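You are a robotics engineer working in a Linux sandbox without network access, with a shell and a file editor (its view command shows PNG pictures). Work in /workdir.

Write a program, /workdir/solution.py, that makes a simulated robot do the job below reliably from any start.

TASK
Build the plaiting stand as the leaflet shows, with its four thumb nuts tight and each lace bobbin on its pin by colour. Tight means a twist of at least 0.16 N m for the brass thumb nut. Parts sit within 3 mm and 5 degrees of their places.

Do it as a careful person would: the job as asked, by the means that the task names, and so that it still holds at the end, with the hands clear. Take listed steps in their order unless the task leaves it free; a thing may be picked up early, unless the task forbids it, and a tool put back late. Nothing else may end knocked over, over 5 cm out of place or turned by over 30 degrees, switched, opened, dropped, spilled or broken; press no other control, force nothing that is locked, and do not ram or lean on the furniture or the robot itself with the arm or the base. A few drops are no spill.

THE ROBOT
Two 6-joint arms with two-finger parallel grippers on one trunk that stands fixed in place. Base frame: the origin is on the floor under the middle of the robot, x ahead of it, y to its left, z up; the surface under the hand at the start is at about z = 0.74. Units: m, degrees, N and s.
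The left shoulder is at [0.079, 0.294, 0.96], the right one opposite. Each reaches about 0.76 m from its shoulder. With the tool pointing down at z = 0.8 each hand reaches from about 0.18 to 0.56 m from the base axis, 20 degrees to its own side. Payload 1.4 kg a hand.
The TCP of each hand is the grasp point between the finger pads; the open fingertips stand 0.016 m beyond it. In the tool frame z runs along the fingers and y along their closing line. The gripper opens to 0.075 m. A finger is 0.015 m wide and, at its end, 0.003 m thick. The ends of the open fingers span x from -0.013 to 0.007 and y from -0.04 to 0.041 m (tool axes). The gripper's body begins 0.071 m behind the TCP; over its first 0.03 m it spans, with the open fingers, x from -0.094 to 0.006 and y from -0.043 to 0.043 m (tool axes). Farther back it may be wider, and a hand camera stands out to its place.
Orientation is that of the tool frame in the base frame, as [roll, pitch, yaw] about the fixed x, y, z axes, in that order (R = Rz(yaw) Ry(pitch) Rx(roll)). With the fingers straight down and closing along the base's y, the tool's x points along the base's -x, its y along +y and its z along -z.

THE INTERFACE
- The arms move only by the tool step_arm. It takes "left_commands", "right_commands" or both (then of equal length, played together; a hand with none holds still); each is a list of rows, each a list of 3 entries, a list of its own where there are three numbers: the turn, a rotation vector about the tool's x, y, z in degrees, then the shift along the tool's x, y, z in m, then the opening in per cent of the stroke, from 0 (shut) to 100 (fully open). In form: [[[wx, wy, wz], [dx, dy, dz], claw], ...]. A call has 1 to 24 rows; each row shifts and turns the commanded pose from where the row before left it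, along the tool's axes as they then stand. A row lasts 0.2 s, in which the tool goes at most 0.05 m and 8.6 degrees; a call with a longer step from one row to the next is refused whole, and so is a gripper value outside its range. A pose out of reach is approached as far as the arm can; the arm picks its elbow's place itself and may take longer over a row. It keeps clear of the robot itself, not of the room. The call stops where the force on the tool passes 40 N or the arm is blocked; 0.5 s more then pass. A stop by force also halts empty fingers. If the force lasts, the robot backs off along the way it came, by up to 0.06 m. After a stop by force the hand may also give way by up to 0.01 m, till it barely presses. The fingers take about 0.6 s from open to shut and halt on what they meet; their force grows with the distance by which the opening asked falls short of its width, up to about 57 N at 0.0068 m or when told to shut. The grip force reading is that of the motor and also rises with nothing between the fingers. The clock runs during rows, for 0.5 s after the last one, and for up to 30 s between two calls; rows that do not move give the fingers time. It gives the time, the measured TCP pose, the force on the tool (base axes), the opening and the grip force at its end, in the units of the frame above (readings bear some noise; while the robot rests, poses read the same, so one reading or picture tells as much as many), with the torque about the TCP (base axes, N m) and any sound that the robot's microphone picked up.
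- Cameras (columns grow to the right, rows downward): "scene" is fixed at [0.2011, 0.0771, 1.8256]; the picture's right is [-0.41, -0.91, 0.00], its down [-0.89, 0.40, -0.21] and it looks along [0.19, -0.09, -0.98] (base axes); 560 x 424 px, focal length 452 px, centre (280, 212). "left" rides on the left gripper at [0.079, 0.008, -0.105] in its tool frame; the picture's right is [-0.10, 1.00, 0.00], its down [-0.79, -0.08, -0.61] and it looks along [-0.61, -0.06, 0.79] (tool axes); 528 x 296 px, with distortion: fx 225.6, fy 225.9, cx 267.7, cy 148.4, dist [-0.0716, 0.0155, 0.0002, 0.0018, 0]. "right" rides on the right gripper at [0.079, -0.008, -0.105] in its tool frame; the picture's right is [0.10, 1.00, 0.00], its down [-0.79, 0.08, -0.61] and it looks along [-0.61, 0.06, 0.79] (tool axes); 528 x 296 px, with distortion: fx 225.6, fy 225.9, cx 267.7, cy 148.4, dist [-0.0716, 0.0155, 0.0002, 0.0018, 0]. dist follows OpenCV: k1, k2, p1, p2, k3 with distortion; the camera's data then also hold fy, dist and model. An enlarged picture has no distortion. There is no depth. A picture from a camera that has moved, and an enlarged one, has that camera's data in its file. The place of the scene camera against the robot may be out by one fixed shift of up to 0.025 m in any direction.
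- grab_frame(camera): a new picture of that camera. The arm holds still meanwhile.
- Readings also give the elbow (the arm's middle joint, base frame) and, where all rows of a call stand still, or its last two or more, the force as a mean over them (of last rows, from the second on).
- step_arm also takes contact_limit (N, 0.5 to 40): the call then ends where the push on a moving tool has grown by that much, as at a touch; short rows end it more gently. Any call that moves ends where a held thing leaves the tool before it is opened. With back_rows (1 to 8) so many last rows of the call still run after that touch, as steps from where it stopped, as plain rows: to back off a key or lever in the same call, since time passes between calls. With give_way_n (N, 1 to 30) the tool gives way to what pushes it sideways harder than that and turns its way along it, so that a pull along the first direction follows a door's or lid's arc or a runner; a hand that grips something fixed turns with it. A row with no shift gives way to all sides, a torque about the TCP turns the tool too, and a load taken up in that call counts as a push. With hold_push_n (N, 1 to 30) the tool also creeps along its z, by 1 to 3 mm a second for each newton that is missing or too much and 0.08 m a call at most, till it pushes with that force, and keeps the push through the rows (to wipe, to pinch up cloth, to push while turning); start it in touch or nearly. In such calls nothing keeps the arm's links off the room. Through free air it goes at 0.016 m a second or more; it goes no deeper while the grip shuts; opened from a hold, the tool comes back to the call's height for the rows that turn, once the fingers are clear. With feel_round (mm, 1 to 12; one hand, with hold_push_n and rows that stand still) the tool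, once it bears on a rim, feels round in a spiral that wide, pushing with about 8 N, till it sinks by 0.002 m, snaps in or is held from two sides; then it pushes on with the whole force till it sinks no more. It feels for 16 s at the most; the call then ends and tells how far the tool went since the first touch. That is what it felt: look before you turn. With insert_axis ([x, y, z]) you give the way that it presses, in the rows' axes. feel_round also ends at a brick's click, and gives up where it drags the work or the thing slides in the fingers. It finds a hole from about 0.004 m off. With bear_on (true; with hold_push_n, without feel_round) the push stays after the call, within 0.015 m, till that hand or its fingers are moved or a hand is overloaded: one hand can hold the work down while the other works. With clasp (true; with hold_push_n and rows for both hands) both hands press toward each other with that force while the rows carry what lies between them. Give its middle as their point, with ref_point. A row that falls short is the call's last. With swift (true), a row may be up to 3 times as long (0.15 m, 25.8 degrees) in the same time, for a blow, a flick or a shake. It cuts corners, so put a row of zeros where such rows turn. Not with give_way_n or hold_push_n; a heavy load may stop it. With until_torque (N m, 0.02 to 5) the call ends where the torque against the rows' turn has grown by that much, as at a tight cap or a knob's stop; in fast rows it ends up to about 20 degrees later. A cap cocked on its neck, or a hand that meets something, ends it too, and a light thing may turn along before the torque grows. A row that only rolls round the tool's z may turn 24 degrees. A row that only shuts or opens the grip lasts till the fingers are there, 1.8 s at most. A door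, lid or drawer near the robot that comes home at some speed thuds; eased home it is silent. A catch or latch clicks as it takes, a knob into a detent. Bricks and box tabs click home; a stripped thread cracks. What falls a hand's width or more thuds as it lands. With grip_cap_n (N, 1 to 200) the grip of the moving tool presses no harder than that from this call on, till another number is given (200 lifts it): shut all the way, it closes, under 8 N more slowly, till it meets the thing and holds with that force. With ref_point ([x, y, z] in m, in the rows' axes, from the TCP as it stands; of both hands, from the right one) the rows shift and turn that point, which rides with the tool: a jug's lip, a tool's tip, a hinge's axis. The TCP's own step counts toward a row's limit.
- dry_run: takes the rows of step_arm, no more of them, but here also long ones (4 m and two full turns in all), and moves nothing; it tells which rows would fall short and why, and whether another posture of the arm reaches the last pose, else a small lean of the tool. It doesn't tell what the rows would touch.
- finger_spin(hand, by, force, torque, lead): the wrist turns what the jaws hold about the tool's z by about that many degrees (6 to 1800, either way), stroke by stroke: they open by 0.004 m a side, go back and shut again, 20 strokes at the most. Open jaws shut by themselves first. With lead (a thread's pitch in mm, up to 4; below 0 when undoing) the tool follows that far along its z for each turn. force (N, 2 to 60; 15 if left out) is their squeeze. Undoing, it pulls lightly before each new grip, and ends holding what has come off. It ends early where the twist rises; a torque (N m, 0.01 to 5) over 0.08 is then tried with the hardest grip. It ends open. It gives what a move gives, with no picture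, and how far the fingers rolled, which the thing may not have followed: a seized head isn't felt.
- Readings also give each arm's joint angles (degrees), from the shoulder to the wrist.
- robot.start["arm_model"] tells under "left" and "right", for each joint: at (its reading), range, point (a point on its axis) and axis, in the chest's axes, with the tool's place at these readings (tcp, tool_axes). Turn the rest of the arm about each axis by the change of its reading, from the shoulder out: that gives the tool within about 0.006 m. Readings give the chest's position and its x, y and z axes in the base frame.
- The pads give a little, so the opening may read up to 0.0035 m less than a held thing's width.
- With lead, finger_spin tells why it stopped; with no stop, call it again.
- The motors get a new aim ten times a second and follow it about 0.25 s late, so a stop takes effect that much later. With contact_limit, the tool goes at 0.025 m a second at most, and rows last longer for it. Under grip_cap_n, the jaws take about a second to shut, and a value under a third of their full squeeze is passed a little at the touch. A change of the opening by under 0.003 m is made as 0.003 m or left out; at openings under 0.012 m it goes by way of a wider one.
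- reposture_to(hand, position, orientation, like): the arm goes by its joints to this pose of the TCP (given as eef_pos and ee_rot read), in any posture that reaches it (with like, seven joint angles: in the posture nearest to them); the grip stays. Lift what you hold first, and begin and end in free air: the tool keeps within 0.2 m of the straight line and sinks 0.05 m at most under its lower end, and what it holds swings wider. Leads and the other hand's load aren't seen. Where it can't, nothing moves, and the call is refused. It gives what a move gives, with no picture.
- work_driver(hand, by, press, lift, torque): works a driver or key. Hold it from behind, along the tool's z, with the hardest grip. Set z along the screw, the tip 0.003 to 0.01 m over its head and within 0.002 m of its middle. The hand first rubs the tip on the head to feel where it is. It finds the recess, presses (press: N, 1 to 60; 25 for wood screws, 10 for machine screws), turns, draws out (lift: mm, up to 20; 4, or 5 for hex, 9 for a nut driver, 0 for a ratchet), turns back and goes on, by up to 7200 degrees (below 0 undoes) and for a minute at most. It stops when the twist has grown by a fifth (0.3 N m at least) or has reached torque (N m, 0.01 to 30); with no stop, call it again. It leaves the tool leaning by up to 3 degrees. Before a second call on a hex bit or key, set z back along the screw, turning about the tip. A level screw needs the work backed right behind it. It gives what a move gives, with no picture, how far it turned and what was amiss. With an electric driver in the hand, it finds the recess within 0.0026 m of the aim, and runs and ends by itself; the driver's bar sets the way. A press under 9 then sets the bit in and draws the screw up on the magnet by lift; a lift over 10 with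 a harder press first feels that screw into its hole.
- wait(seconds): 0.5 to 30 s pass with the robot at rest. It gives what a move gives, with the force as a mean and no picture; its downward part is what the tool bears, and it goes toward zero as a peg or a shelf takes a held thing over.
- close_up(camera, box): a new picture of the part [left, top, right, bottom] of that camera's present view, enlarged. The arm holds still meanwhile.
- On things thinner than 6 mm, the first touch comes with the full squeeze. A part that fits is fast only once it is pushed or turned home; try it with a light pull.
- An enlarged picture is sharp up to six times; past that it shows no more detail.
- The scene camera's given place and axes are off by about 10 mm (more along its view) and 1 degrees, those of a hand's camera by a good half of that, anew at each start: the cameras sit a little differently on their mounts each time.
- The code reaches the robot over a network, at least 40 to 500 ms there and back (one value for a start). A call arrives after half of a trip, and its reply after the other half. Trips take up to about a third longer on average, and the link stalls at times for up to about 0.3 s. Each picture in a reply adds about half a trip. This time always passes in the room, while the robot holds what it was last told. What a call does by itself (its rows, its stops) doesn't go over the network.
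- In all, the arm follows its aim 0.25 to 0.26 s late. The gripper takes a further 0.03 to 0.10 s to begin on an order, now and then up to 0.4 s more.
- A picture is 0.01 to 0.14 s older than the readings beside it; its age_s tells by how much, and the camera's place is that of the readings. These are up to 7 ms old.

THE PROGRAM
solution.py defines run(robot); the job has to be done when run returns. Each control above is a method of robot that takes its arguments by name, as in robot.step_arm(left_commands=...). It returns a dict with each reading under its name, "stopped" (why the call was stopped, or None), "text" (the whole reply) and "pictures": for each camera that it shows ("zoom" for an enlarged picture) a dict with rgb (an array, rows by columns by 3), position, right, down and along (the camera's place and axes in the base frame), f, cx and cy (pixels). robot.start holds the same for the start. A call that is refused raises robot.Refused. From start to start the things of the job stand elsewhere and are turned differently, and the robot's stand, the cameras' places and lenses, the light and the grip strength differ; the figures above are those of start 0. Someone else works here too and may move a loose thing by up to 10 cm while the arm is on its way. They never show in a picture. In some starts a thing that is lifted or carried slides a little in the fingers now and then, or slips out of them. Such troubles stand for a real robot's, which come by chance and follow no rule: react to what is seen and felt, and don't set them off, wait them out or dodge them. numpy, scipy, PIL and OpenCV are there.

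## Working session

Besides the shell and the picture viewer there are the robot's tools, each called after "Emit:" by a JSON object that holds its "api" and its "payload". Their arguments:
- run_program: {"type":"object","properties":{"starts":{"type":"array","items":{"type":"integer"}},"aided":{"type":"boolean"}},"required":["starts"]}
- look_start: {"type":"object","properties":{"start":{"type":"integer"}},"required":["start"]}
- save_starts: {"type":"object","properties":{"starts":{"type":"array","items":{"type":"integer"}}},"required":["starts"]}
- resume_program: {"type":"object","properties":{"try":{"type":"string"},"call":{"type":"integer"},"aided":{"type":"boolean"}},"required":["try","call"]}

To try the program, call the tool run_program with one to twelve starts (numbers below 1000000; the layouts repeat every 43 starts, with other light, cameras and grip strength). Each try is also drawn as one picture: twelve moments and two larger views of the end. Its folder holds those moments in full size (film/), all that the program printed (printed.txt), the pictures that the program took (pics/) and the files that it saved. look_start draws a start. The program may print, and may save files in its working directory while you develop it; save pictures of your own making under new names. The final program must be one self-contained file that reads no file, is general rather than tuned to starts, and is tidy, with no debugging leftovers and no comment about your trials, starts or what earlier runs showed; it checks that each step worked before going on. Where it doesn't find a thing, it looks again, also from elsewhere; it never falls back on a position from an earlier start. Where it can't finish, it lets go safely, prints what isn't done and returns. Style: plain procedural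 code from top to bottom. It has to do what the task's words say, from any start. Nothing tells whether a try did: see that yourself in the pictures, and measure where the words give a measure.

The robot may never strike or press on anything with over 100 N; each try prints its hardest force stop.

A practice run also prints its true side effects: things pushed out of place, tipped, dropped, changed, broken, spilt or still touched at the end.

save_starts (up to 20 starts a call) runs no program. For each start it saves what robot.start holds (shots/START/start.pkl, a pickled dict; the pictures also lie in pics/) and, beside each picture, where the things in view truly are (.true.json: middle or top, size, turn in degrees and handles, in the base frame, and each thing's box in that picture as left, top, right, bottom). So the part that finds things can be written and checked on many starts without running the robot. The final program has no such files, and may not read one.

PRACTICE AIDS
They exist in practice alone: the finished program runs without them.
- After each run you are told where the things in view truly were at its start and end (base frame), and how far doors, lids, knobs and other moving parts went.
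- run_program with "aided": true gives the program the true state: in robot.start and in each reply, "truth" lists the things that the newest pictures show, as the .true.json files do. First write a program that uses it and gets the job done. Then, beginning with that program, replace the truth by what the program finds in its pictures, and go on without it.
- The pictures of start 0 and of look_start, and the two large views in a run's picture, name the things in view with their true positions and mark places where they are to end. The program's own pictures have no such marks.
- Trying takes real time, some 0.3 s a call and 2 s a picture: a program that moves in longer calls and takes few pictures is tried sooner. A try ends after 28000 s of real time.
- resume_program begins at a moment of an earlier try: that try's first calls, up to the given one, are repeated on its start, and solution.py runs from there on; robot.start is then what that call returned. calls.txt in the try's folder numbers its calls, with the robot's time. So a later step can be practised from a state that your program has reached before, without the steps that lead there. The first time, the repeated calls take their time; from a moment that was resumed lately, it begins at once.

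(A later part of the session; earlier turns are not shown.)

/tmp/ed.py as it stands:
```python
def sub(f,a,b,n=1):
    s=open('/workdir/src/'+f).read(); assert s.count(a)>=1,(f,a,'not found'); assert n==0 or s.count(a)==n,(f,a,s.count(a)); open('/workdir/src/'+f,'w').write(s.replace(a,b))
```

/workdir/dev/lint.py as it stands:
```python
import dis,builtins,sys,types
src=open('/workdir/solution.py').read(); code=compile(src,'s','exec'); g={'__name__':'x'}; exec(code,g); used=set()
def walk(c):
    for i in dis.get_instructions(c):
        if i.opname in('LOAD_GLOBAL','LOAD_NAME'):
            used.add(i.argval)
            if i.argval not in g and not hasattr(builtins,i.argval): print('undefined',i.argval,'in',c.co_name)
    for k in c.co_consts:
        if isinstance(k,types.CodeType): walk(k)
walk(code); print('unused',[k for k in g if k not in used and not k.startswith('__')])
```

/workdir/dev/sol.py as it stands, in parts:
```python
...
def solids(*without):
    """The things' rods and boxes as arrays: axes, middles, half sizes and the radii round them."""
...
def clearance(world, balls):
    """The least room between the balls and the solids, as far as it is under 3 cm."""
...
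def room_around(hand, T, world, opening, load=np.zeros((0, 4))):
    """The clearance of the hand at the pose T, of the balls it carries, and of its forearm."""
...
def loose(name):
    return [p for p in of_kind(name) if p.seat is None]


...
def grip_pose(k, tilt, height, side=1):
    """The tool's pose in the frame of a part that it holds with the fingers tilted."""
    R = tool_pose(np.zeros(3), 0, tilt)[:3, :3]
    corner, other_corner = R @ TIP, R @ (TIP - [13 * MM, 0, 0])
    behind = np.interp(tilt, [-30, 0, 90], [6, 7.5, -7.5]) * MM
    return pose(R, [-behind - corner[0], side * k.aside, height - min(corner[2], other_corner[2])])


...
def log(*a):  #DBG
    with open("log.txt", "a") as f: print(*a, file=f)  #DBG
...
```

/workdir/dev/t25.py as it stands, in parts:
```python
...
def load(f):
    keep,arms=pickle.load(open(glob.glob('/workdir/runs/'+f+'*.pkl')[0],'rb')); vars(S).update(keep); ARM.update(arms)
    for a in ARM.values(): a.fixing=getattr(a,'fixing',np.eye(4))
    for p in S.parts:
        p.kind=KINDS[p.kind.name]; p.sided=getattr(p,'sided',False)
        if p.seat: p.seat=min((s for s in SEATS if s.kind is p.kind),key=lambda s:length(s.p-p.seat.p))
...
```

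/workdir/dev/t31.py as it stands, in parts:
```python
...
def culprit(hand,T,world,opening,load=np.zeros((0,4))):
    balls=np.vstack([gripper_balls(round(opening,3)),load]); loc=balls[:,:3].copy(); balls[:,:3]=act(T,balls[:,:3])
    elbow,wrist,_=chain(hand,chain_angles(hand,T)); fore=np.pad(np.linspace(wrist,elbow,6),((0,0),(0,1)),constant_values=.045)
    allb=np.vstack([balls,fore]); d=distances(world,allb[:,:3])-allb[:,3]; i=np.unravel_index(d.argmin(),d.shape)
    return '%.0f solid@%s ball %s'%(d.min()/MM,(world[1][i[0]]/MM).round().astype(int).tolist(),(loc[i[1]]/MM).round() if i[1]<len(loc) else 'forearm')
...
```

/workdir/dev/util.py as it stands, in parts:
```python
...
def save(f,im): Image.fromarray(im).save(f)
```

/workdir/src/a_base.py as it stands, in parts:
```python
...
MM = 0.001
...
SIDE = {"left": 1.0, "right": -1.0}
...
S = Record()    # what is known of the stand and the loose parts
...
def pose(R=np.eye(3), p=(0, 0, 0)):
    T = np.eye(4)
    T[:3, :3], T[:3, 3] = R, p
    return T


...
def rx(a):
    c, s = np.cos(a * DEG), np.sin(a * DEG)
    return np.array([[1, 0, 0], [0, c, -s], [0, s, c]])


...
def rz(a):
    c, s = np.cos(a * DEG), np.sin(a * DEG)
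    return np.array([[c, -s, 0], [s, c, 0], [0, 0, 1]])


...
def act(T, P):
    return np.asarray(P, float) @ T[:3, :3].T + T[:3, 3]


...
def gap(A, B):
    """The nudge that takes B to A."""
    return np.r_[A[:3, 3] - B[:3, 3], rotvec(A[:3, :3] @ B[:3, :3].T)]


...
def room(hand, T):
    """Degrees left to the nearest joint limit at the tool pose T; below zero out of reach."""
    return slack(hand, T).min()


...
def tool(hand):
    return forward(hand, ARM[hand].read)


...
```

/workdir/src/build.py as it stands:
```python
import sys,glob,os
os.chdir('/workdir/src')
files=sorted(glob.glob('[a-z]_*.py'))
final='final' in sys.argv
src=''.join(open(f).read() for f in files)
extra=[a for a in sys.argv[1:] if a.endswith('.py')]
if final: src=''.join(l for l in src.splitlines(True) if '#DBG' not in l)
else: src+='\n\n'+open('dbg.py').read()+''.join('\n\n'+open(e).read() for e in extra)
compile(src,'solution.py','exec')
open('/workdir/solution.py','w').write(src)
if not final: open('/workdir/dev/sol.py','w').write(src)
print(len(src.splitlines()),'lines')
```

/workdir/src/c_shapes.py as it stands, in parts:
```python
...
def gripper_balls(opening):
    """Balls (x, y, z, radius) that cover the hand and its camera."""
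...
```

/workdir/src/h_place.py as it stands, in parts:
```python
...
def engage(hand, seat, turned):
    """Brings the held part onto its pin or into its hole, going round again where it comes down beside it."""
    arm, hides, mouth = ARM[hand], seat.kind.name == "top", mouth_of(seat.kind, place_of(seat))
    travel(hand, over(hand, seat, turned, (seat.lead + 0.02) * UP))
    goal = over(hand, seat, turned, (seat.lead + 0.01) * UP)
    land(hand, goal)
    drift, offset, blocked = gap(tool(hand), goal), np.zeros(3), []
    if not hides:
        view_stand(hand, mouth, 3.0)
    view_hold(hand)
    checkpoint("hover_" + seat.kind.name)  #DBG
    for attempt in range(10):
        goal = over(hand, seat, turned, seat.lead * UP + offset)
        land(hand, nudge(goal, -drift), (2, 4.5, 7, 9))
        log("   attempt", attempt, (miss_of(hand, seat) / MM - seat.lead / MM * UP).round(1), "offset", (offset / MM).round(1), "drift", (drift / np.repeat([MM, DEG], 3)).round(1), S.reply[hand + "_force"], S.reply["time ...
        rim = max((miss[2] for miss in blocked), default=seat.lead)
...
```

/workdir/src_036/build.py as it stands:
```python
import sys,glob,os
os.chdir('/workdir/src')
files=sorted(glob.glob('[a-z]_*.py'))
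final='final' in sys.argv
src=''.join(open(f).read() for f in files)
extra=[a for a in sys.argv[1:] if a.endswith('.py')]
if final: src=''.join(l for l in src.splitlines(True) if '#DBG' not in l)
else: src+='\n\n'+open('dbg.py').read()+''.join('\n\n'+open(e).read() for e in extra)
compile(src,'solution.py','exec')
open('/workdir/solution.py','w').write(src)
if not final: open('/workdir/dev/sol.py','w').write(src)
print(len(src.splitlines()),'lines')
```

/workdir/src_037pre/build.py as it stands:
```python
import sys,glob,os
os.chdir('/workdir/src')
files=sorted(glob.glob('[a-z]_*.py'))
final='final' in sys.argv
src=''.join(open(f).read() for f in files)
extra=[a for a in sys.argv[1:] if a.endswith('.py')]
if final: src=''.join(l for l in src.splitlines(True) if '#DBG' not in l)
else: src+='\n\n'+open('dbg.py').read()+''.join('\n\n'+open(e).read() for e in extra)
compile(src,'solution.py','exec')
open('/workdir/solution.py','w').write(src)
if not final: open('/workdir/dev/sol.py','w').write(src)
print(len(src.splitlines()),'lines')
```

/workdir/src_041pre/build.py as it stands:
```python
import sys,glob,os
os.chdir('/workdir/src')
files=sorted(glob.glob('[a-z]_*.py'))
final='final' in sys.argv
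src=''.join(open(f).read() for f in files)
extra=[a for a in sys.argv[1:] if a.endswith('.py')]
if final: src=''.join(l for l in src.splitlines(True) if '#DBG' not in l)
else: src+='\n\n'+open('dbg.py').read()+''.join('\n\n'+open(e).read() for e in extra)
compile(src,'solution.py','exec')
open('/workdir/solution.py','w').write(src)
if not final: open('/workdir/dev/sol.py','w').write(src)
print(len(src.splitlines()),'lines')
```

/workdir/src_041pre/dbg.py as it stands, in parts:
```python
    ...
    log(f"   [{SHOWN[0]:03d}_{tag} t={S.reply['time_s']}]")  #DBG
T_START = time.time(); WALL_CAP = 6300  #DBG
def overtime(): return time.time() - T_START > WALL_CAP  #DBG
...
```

```bash
cd /workdir/dev; cat > t37.py <<'E'
import glob,re,numpy as np
np.set_printoptions(precision=2,suppress=True,linewidth=200)
num=lambda s:[float(x) for x in re.findall(r'-?\d+\.?\d*',s)]
rows={}; natt={}
for f in sorted(glob.glob('/workdir/runs/03[67]_start*/log.txt')):
    kind=None;n=0
    for l in open(f):
        t=l.strip()
        if 'checkpoint hover' in t: kind=t.split('hover_')[1].split(':')[0]; natt.setdefault(kind,[]).append(0)
        if t.startswith('attempt') and kind:
            v=num(t); natt[kind][-1]+=1
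            if v[0]==0: rows.setdefault(kind,[]).append(v[1:4]+v[7:10])
for k,r in rows.items():
    r=np.array(r); b=r[r[:,2]>-2.5] if k!='nut' else r
    print(k,len(r),'blocked',len(b),'mean miss',r[:,:2].mean(0),'sd',r[:,:2].std(0),'drift sd',r[:,3:5].std(0),'slope',[round(np.polyfit(r[:,3+i],r[:,i],1)[0],2) for i in (0,1)],'attempts',np.bincount(natt[k]))
E
python3 t37.py
```

```text
weight 35 blocked 3 mean miss [ 0.19 -0.24] sd [0.91 0.48] drift sd [0.92 0.75] slope [np.float64(-0.37), np.float64(-0.18)] attempts [ 0 31  4]
leg 84 blocked 35 mean miss [1.02 0.12] sd [1.4  1.11] drift sd [1.01 1.1 ] slope [np.float64(-0.47), np.float64(-0.42)] attempts [ 0 41 14  4  3  3  2  0  1  0  2  0 14]
top 24 blocked 12 mean miss [ 0.47 -0.3 ] sd [1.38 1.85] drift sd [0.88 1.68] slope [np.float64(-0.25), np.float64(-0.04)] attempts [ 0 10  2  1  0  2  0  1  0  0  1  0  7]
nut 73 blocked 73 mean miss [ 0.52 -0.36] sd [1.77 1.01] drift sd [0.75 0.97] slope [np.float64(-1.15), np.float64(-0.25)] attempts [ 0 42  9  3  2  0  0  1  0  0  0  0 16]
guide 9 blocked 0 mean miss [-0.19  0.13] sd [0.54 0.38] drift sd [0.28 0.79] slope [np.float64(0.87), np.float64(0.12)] attempts [0 9]
bobbin 47 blocked 17 mean miss [0.81 0.13] sd [1.64 1.17] drift sd [0.9  0.95] slope [np.float64(-0.47), np.float64(-0.68)] attempts [ 0 30 10  6  1]
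```

```bash
cd /workdir/src; cat > /tmp/e4.py <<'E'
import sys; sys.path.insert(0,'/tmp')
from ed import sub
sub('h_place.py','''    drift, offset, blocked = gap(tool(hand), goal), np.zeros(3), []
''','''    drift, offset, blocked = gap(tool(hand), goal) * [0.7, 0.7, 1, 1, 1, 1], np.zeros(3), []
''')
E
python3 /tmp/e4.py; ls /workdir/shots/14/pics /workdir/runs/037_start57/film; python3 -c "
from PIL import Image
import glob
a=Image.open(glob.glob('/workdir/shots/14/pics/*scene.png')[0]).crop((140,120,420,340)).resize((1120,880),Image.LANCZOS); a.save('/tmp/v.png')"
```

```text
/workdir/runs/037_start57/film:
00_0s.png
01_57s.png
02_109s.png
03_185s.png
04_292s.png
05_470s.png
06_720s.png
07_890s.png
08_1104s.png
09_1367s.png
10_1692s.png
11_2060s.png

/workdir/shots/14/pics:
000_left.json
000_left.png
000_left.true.json
000_right.json
000_right.png
000_right.true.json
000_scene.json
000_scene.png
000_scene.true.json
```

View /tmp/v.png

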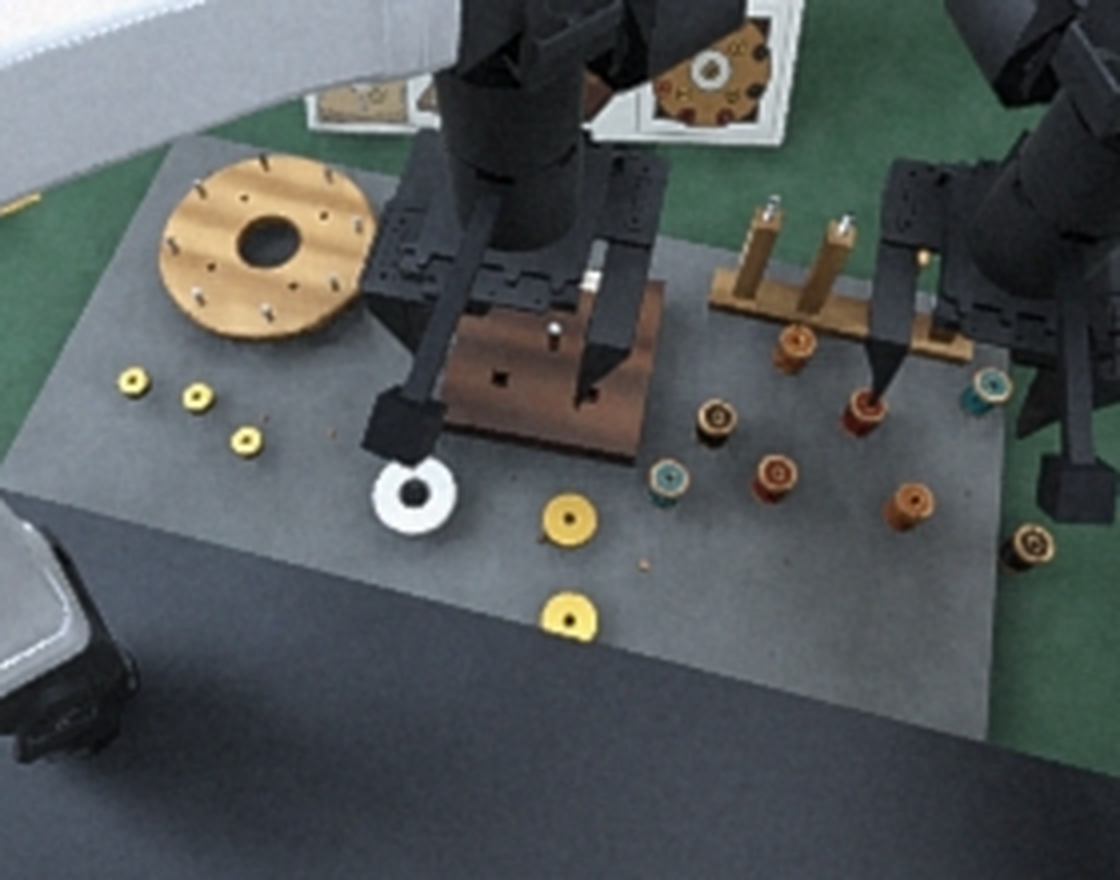

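View /workdir/runs/037_start57/film.png

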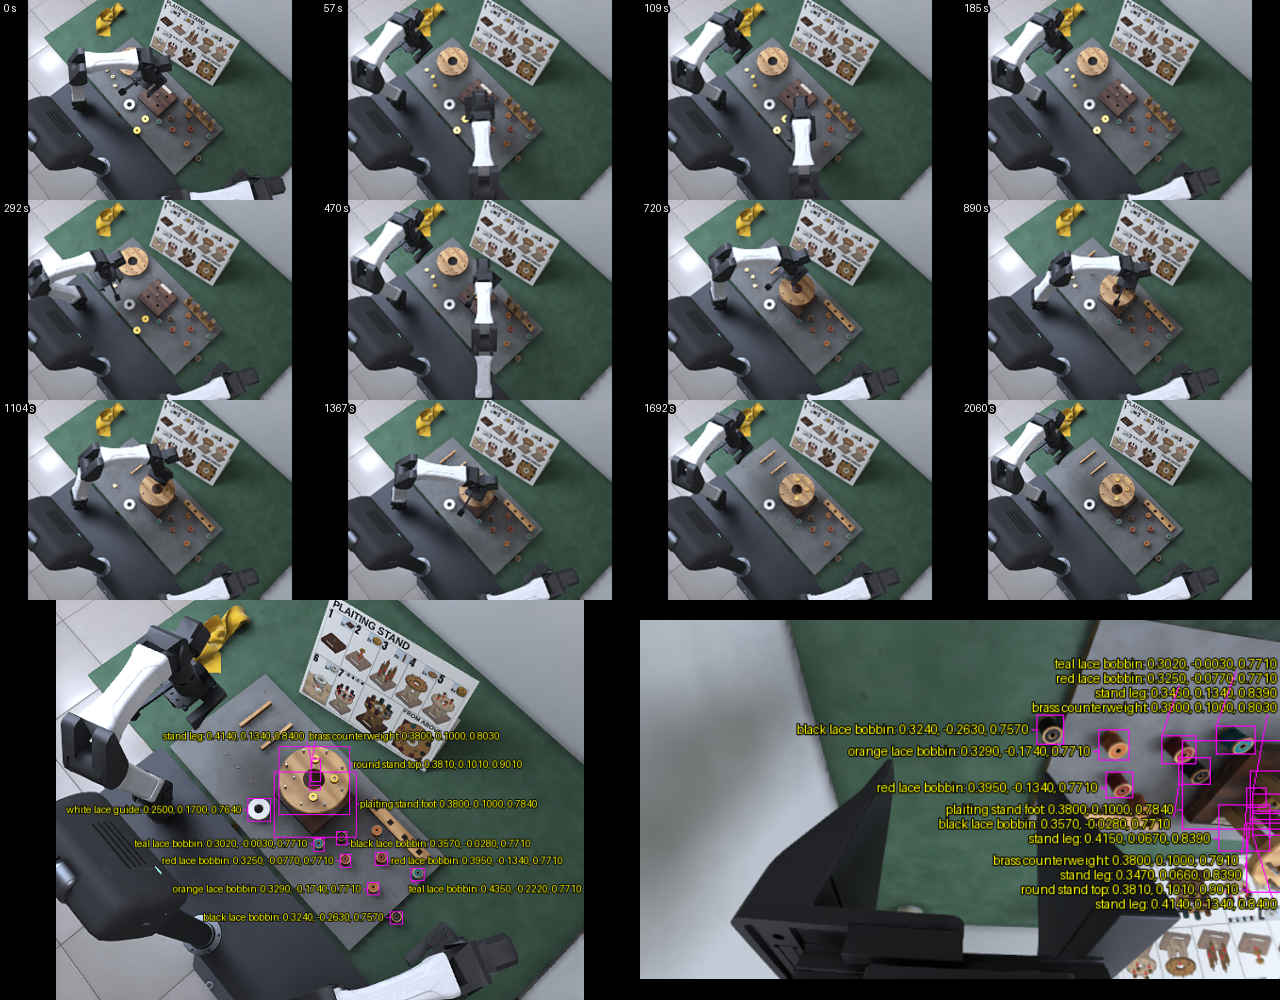

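```bash
cd /workdir/src; python3 build.py; cd ../dev; cat > t38.py <<'E'
from t31 import *
from scipy.optimize import minimize
load('037_start57/ck/744_'); S.failed=[]; p=loose('nut')[0]; k=p.kind; print(p.T); world=solids(p)
print('board edge',act(S.rack,[-0.298,0.29,0]))
res=[]
for h in SIDE:
  for spin in range(0,360,10):
    for tilt in range(-70,100,5):
      for height in (-4.3,-1,2):
        for roll in (0,-12,12,-24,24):
            g=grip_pose(k,tilt,height*MM); T=p.T@pose(rz(spin)@rx(roll))@g
            if T[2,2]>-.3 or room(h,T)<3: continue
            b=gripper_balls(.029)[::7].copy(); b[:,:3]=act(T,b[:,:3])
            if clearance(world,b)<-3*MM: continue
            c=room_around(h,T,world,.029)
            res.append((c,h,spin,tilt,height,roll,T))
res.sort(key=lambda r:-r[0])
for r in res[:25]: print(round(r[0]/MM,1),*r[1:6],(r[6][:3,3]/MM).round(),r[6][:3,2].round(2),r[6][:3,1].round(2),culprit(r[1],r[6],world,.029))
for roll in (0,12): print(roll,[(round(r[0]/MM,1),*r[1:6]) for r in res if abs(r[5])==roll][:5])
E
time python3 t38.py
```

```text
2015 lines
[[-0.884  0.011 -0.468  0.173]
 [ 0.001 -1.    -0.024  0.182]
 [-0.468 -0.022  0.883  0.75 ]
 [ 0.     0.     0.     1.   ]]
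board edge [0.18  0.181 0.754]
-2.2 left 230 -50 2 24 [177. 185. 770.] [-0.33 -0.4  -0.85] [-0.82  0.58  0.04] -2 solid@[42, 0, 870] ball [  7.  48. -92.]
-2.2 left 230 -55 2 24 [177. 185. 769.] [-0.37 -0.46 -0.8 ] [-0.82  0.58  0.04] -2 solid@[348, 117, 747] ball [ -6. -17.  16.]
-3.1 left 220 -50 2 24 [177. 183. 770.] [-0.39 -0.28 -0.88] [-0.72  0.69  0.1 ] -3 solid@[42, 0, 870] ball [  86.    8. -114.]
-3.1 left 220 -55 2 24 [177. 183. 769.] [-0.44 -0.33 -0.83] [-0.72  0.69  0.1 ] -3 solid@[348, 117, 747] ball [ -6. -17.  16.]
-3.2 left 210 -55 2 12 [176. 184. 769.] [-0.41 -0.29 -0.86] [-0.54  0.84 -0.03] -3 solid@[249, 169, 770] ball [-60. -32. -35.]
-3.3 left 130 -50 2 -24 [177. 177. 769.] [-0.34  0.43 -0.83] [ 0.8   0.6  -0.02] -3 solid@[249, 169, 771] ball [-48.  32. -35.]
-3.6 left 210 -55 2 24 [178. 181. 769.] [-0.48 -0.19 -0.85] [-0.6   0.78  0.16] -4 solid@[348, 117, 747] ball [ -6. -17.  16.]
-3.8 left 220 -55 2 12 [175. 186. 769.] [-0.36 -0.42 -0.83] [-0.66  0.74 -0.09] -4 solid@[42, 0, 870] ball [  86.    8. -114.]
-3.8 left 210 -60 2 12 [176. 184. 769.] [-0.48 -0.33 -0.81] [-0.54  0.84 -0.03] -4 solid@[249, 169, 771] ball [-55. -34. -40.]
-3.9 left 200 -55 2 12 [176. 182. 770.] [-0.45 -0.15 -0.88] [-0.4   0.91  0.05] -4 solid@[249, 169, 771] ball [-60. -20. -35.]
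-3.9 left 180 -55 2 0 [175. 181. 770.] [-0.46  0.01 -0.89] [-0.01  1.    0.02] -4 solid@[42, 0, 870] ball [  86.   -8. -114.]
-4.4 left 210 -50 2 12 [175. 183. 770.] [-0.35 -0.25 -0.9 ] [-0.54  0.84 -0.03] -4 solid@[42, 0, 870] ball [  86.    8. -114.]
-4.4 left 190 -55 2 0 [175. 183. 770.] [-0.44 -0.13 -0.89] [-0.16  0.98 -0.06] -4 solid@[42, 0, 870] ball [  86.    8. -114.]
-4.5 left 200 -60 2 12 [177. 182. 769.] [-0.52 -0.19 -0.83] [-0.4   0.91  0.05] -4 solid@[249, 169, 760] ball [-51. -29. -27.]
-4.6 left 220 -50 2 12 [175. 185. 770.] [-0.3  -0.37 -0.88] [-0.66  0.74 -0.09] -5 solid@[42, 0, 870] ball [  86.    8. -114.]
-4.6 left 250 -50 2 24 [175. 189. 769.] [-0.17 -0.62 -0.77] [-0.95  0.3  -0.04] -5 solid@[42, 0, 870] ball [   7.   29. -101.]
-4.9 left 140 -50 2 -12 [175. 177. 770.] [-0.3   0.41 -0.86] [0.64 0.75 0.13] -5 solid@[42, 0, 870] ball [  86.   -8. -114.]
-4.9 right 140 -50 2 -12 [175. 177. 770.] [-0.3   0.41 -0.86] [0.64 0.75 0.13] -5 solid@[42, 0, 870] ball [  86.   -8. -114.]
-5.2 left 140 -45 2 -24 [177. 180. 770.] [-0.34  0.25 -0.91] [ 0.7   0.71 -0.07] -5 solid@[42, 0, 870] ball [  86.    8. -114.]
-5.2 right 140 -45 2 -24 [177. 180. 770.] [-0.34  0.25 -0.91] [ 0.7   0.71 -0.07] -5 solid@[42, 0, 870] ball [  86.    8. -114.]
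-5.2 left 160 -50 2 -12 [175. 181. 770.] [-0.38  0.15 -0.91] [ 0.38  0.92 -0.01] -5 solid@[380, 99, 892] ball [ -44.    0. -160.]
-5.2 right 160 -50 2 -12 [175. 181. 770.] [-0.38  0.15 -0.91] [ 0.38  0.92 -0.01] -5 solid@[380, 99, 892] ball [ -44.    0. -160.]
-5.4 left 200 -60 2 0 [175. 185. 769.] [-0.48 -0.28 -0.83] [-0.31  0.94 -0.14] -5 solid@[42, 0, 870] ball [  86.    8. -114.]
-5.4 left 230 -55 2 12 [174. 188. 769.] [-0.28 -0.54 -0.8 ] [-0.77  0.62 -0.15] -5 solid@[42, 0, 870] ball [  86.    8. -114.]
-5.4 left 130 -45 2 -24 [176. 178. 770.] [-0.3   0.37 -0.88] [ 0.8   0.6  -0.02] -5 solid@[42, 0, 870] ball [  7. -48. -92.]
0 [(-3.9, 'left', 180, -55, 2, 0), (-4.4, 'left', 190, -55, 2, 0), (-5.4, 'left', 200, -60, 2, 0), (-6.0, 'left', 200, -55, 2, 0), (-6.1, 'left', 180, -50, 2, 0)]
12 [(-3.2, 'left', 210, -55, 2, 12), (-3.8, 'left', 220, -55, 2, 12), (-3.8, 'left', 210, -60, 2, 12), (-3.9, 'left', 200, -55, 2, 12), (-4.4, 'left', 210, -50, 2, 12)]
real	0m8.129s
user	0m8.178s
sys	0m0.112s
```

```bash
cd /workdir/src; sed -i 's/WALL_CAP = 6300/WALL_CAP = 7800/' dbg.py; python3 build.py; python3 ../dev/lint.py; cd ../dev; timeout 500 python3 t30.py 037_start3/ck/84_ 037_start19/ck/80_ 2>&1 | cut -c1-900; df -h /workdir | tail -1
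```

```text
2015 lines
unused ['run']
037_start3/ck/84_
wei l-25 c25 12s| wei r-25 c28 6s| leg r10 c8 | leg l40 c24 7s| leg r10 c7 | leg r15 c18 | top l10 c3 | nut l10 c3 | nut l10 c5 | nut l10 c5 | nut l0 c5 | gui RELAY 0->0 w58 l-30 c38 23s| gui l10 c14 4s| bob l15 c5 | bob r35 c11 | bob r15 c3 | bob l10 c6 3s| bob r10 c2 | bob r30 c13 | bob l10 c3 | bob RELAY 88->0 w25 r50 c24 23s| bob l0 c12 10s| 
037_start19/ck/80_
wei l10 c6 | wei l10 c4 | leg r25 c16 4s| leg r40 c24 5s| leg r15 c12 | leg r25 c20 | top l10 c4 | nut l20 c4 3s| nut l15 c5 | nut l10 c5 | nut l10 c3 | gui l15 c18 | bob l30 c9 4s| bob r25 c8 4s| bob RELAY 88->0 w25 r50 c25 22s| bob l25 c7 4s| bob r45 c18 11s| bob l30 c10 | bob r15 c5 | bob l30 c10 | bob r25 c7 | 
/dev/vda        252G  7.1G   75G   9% /
```

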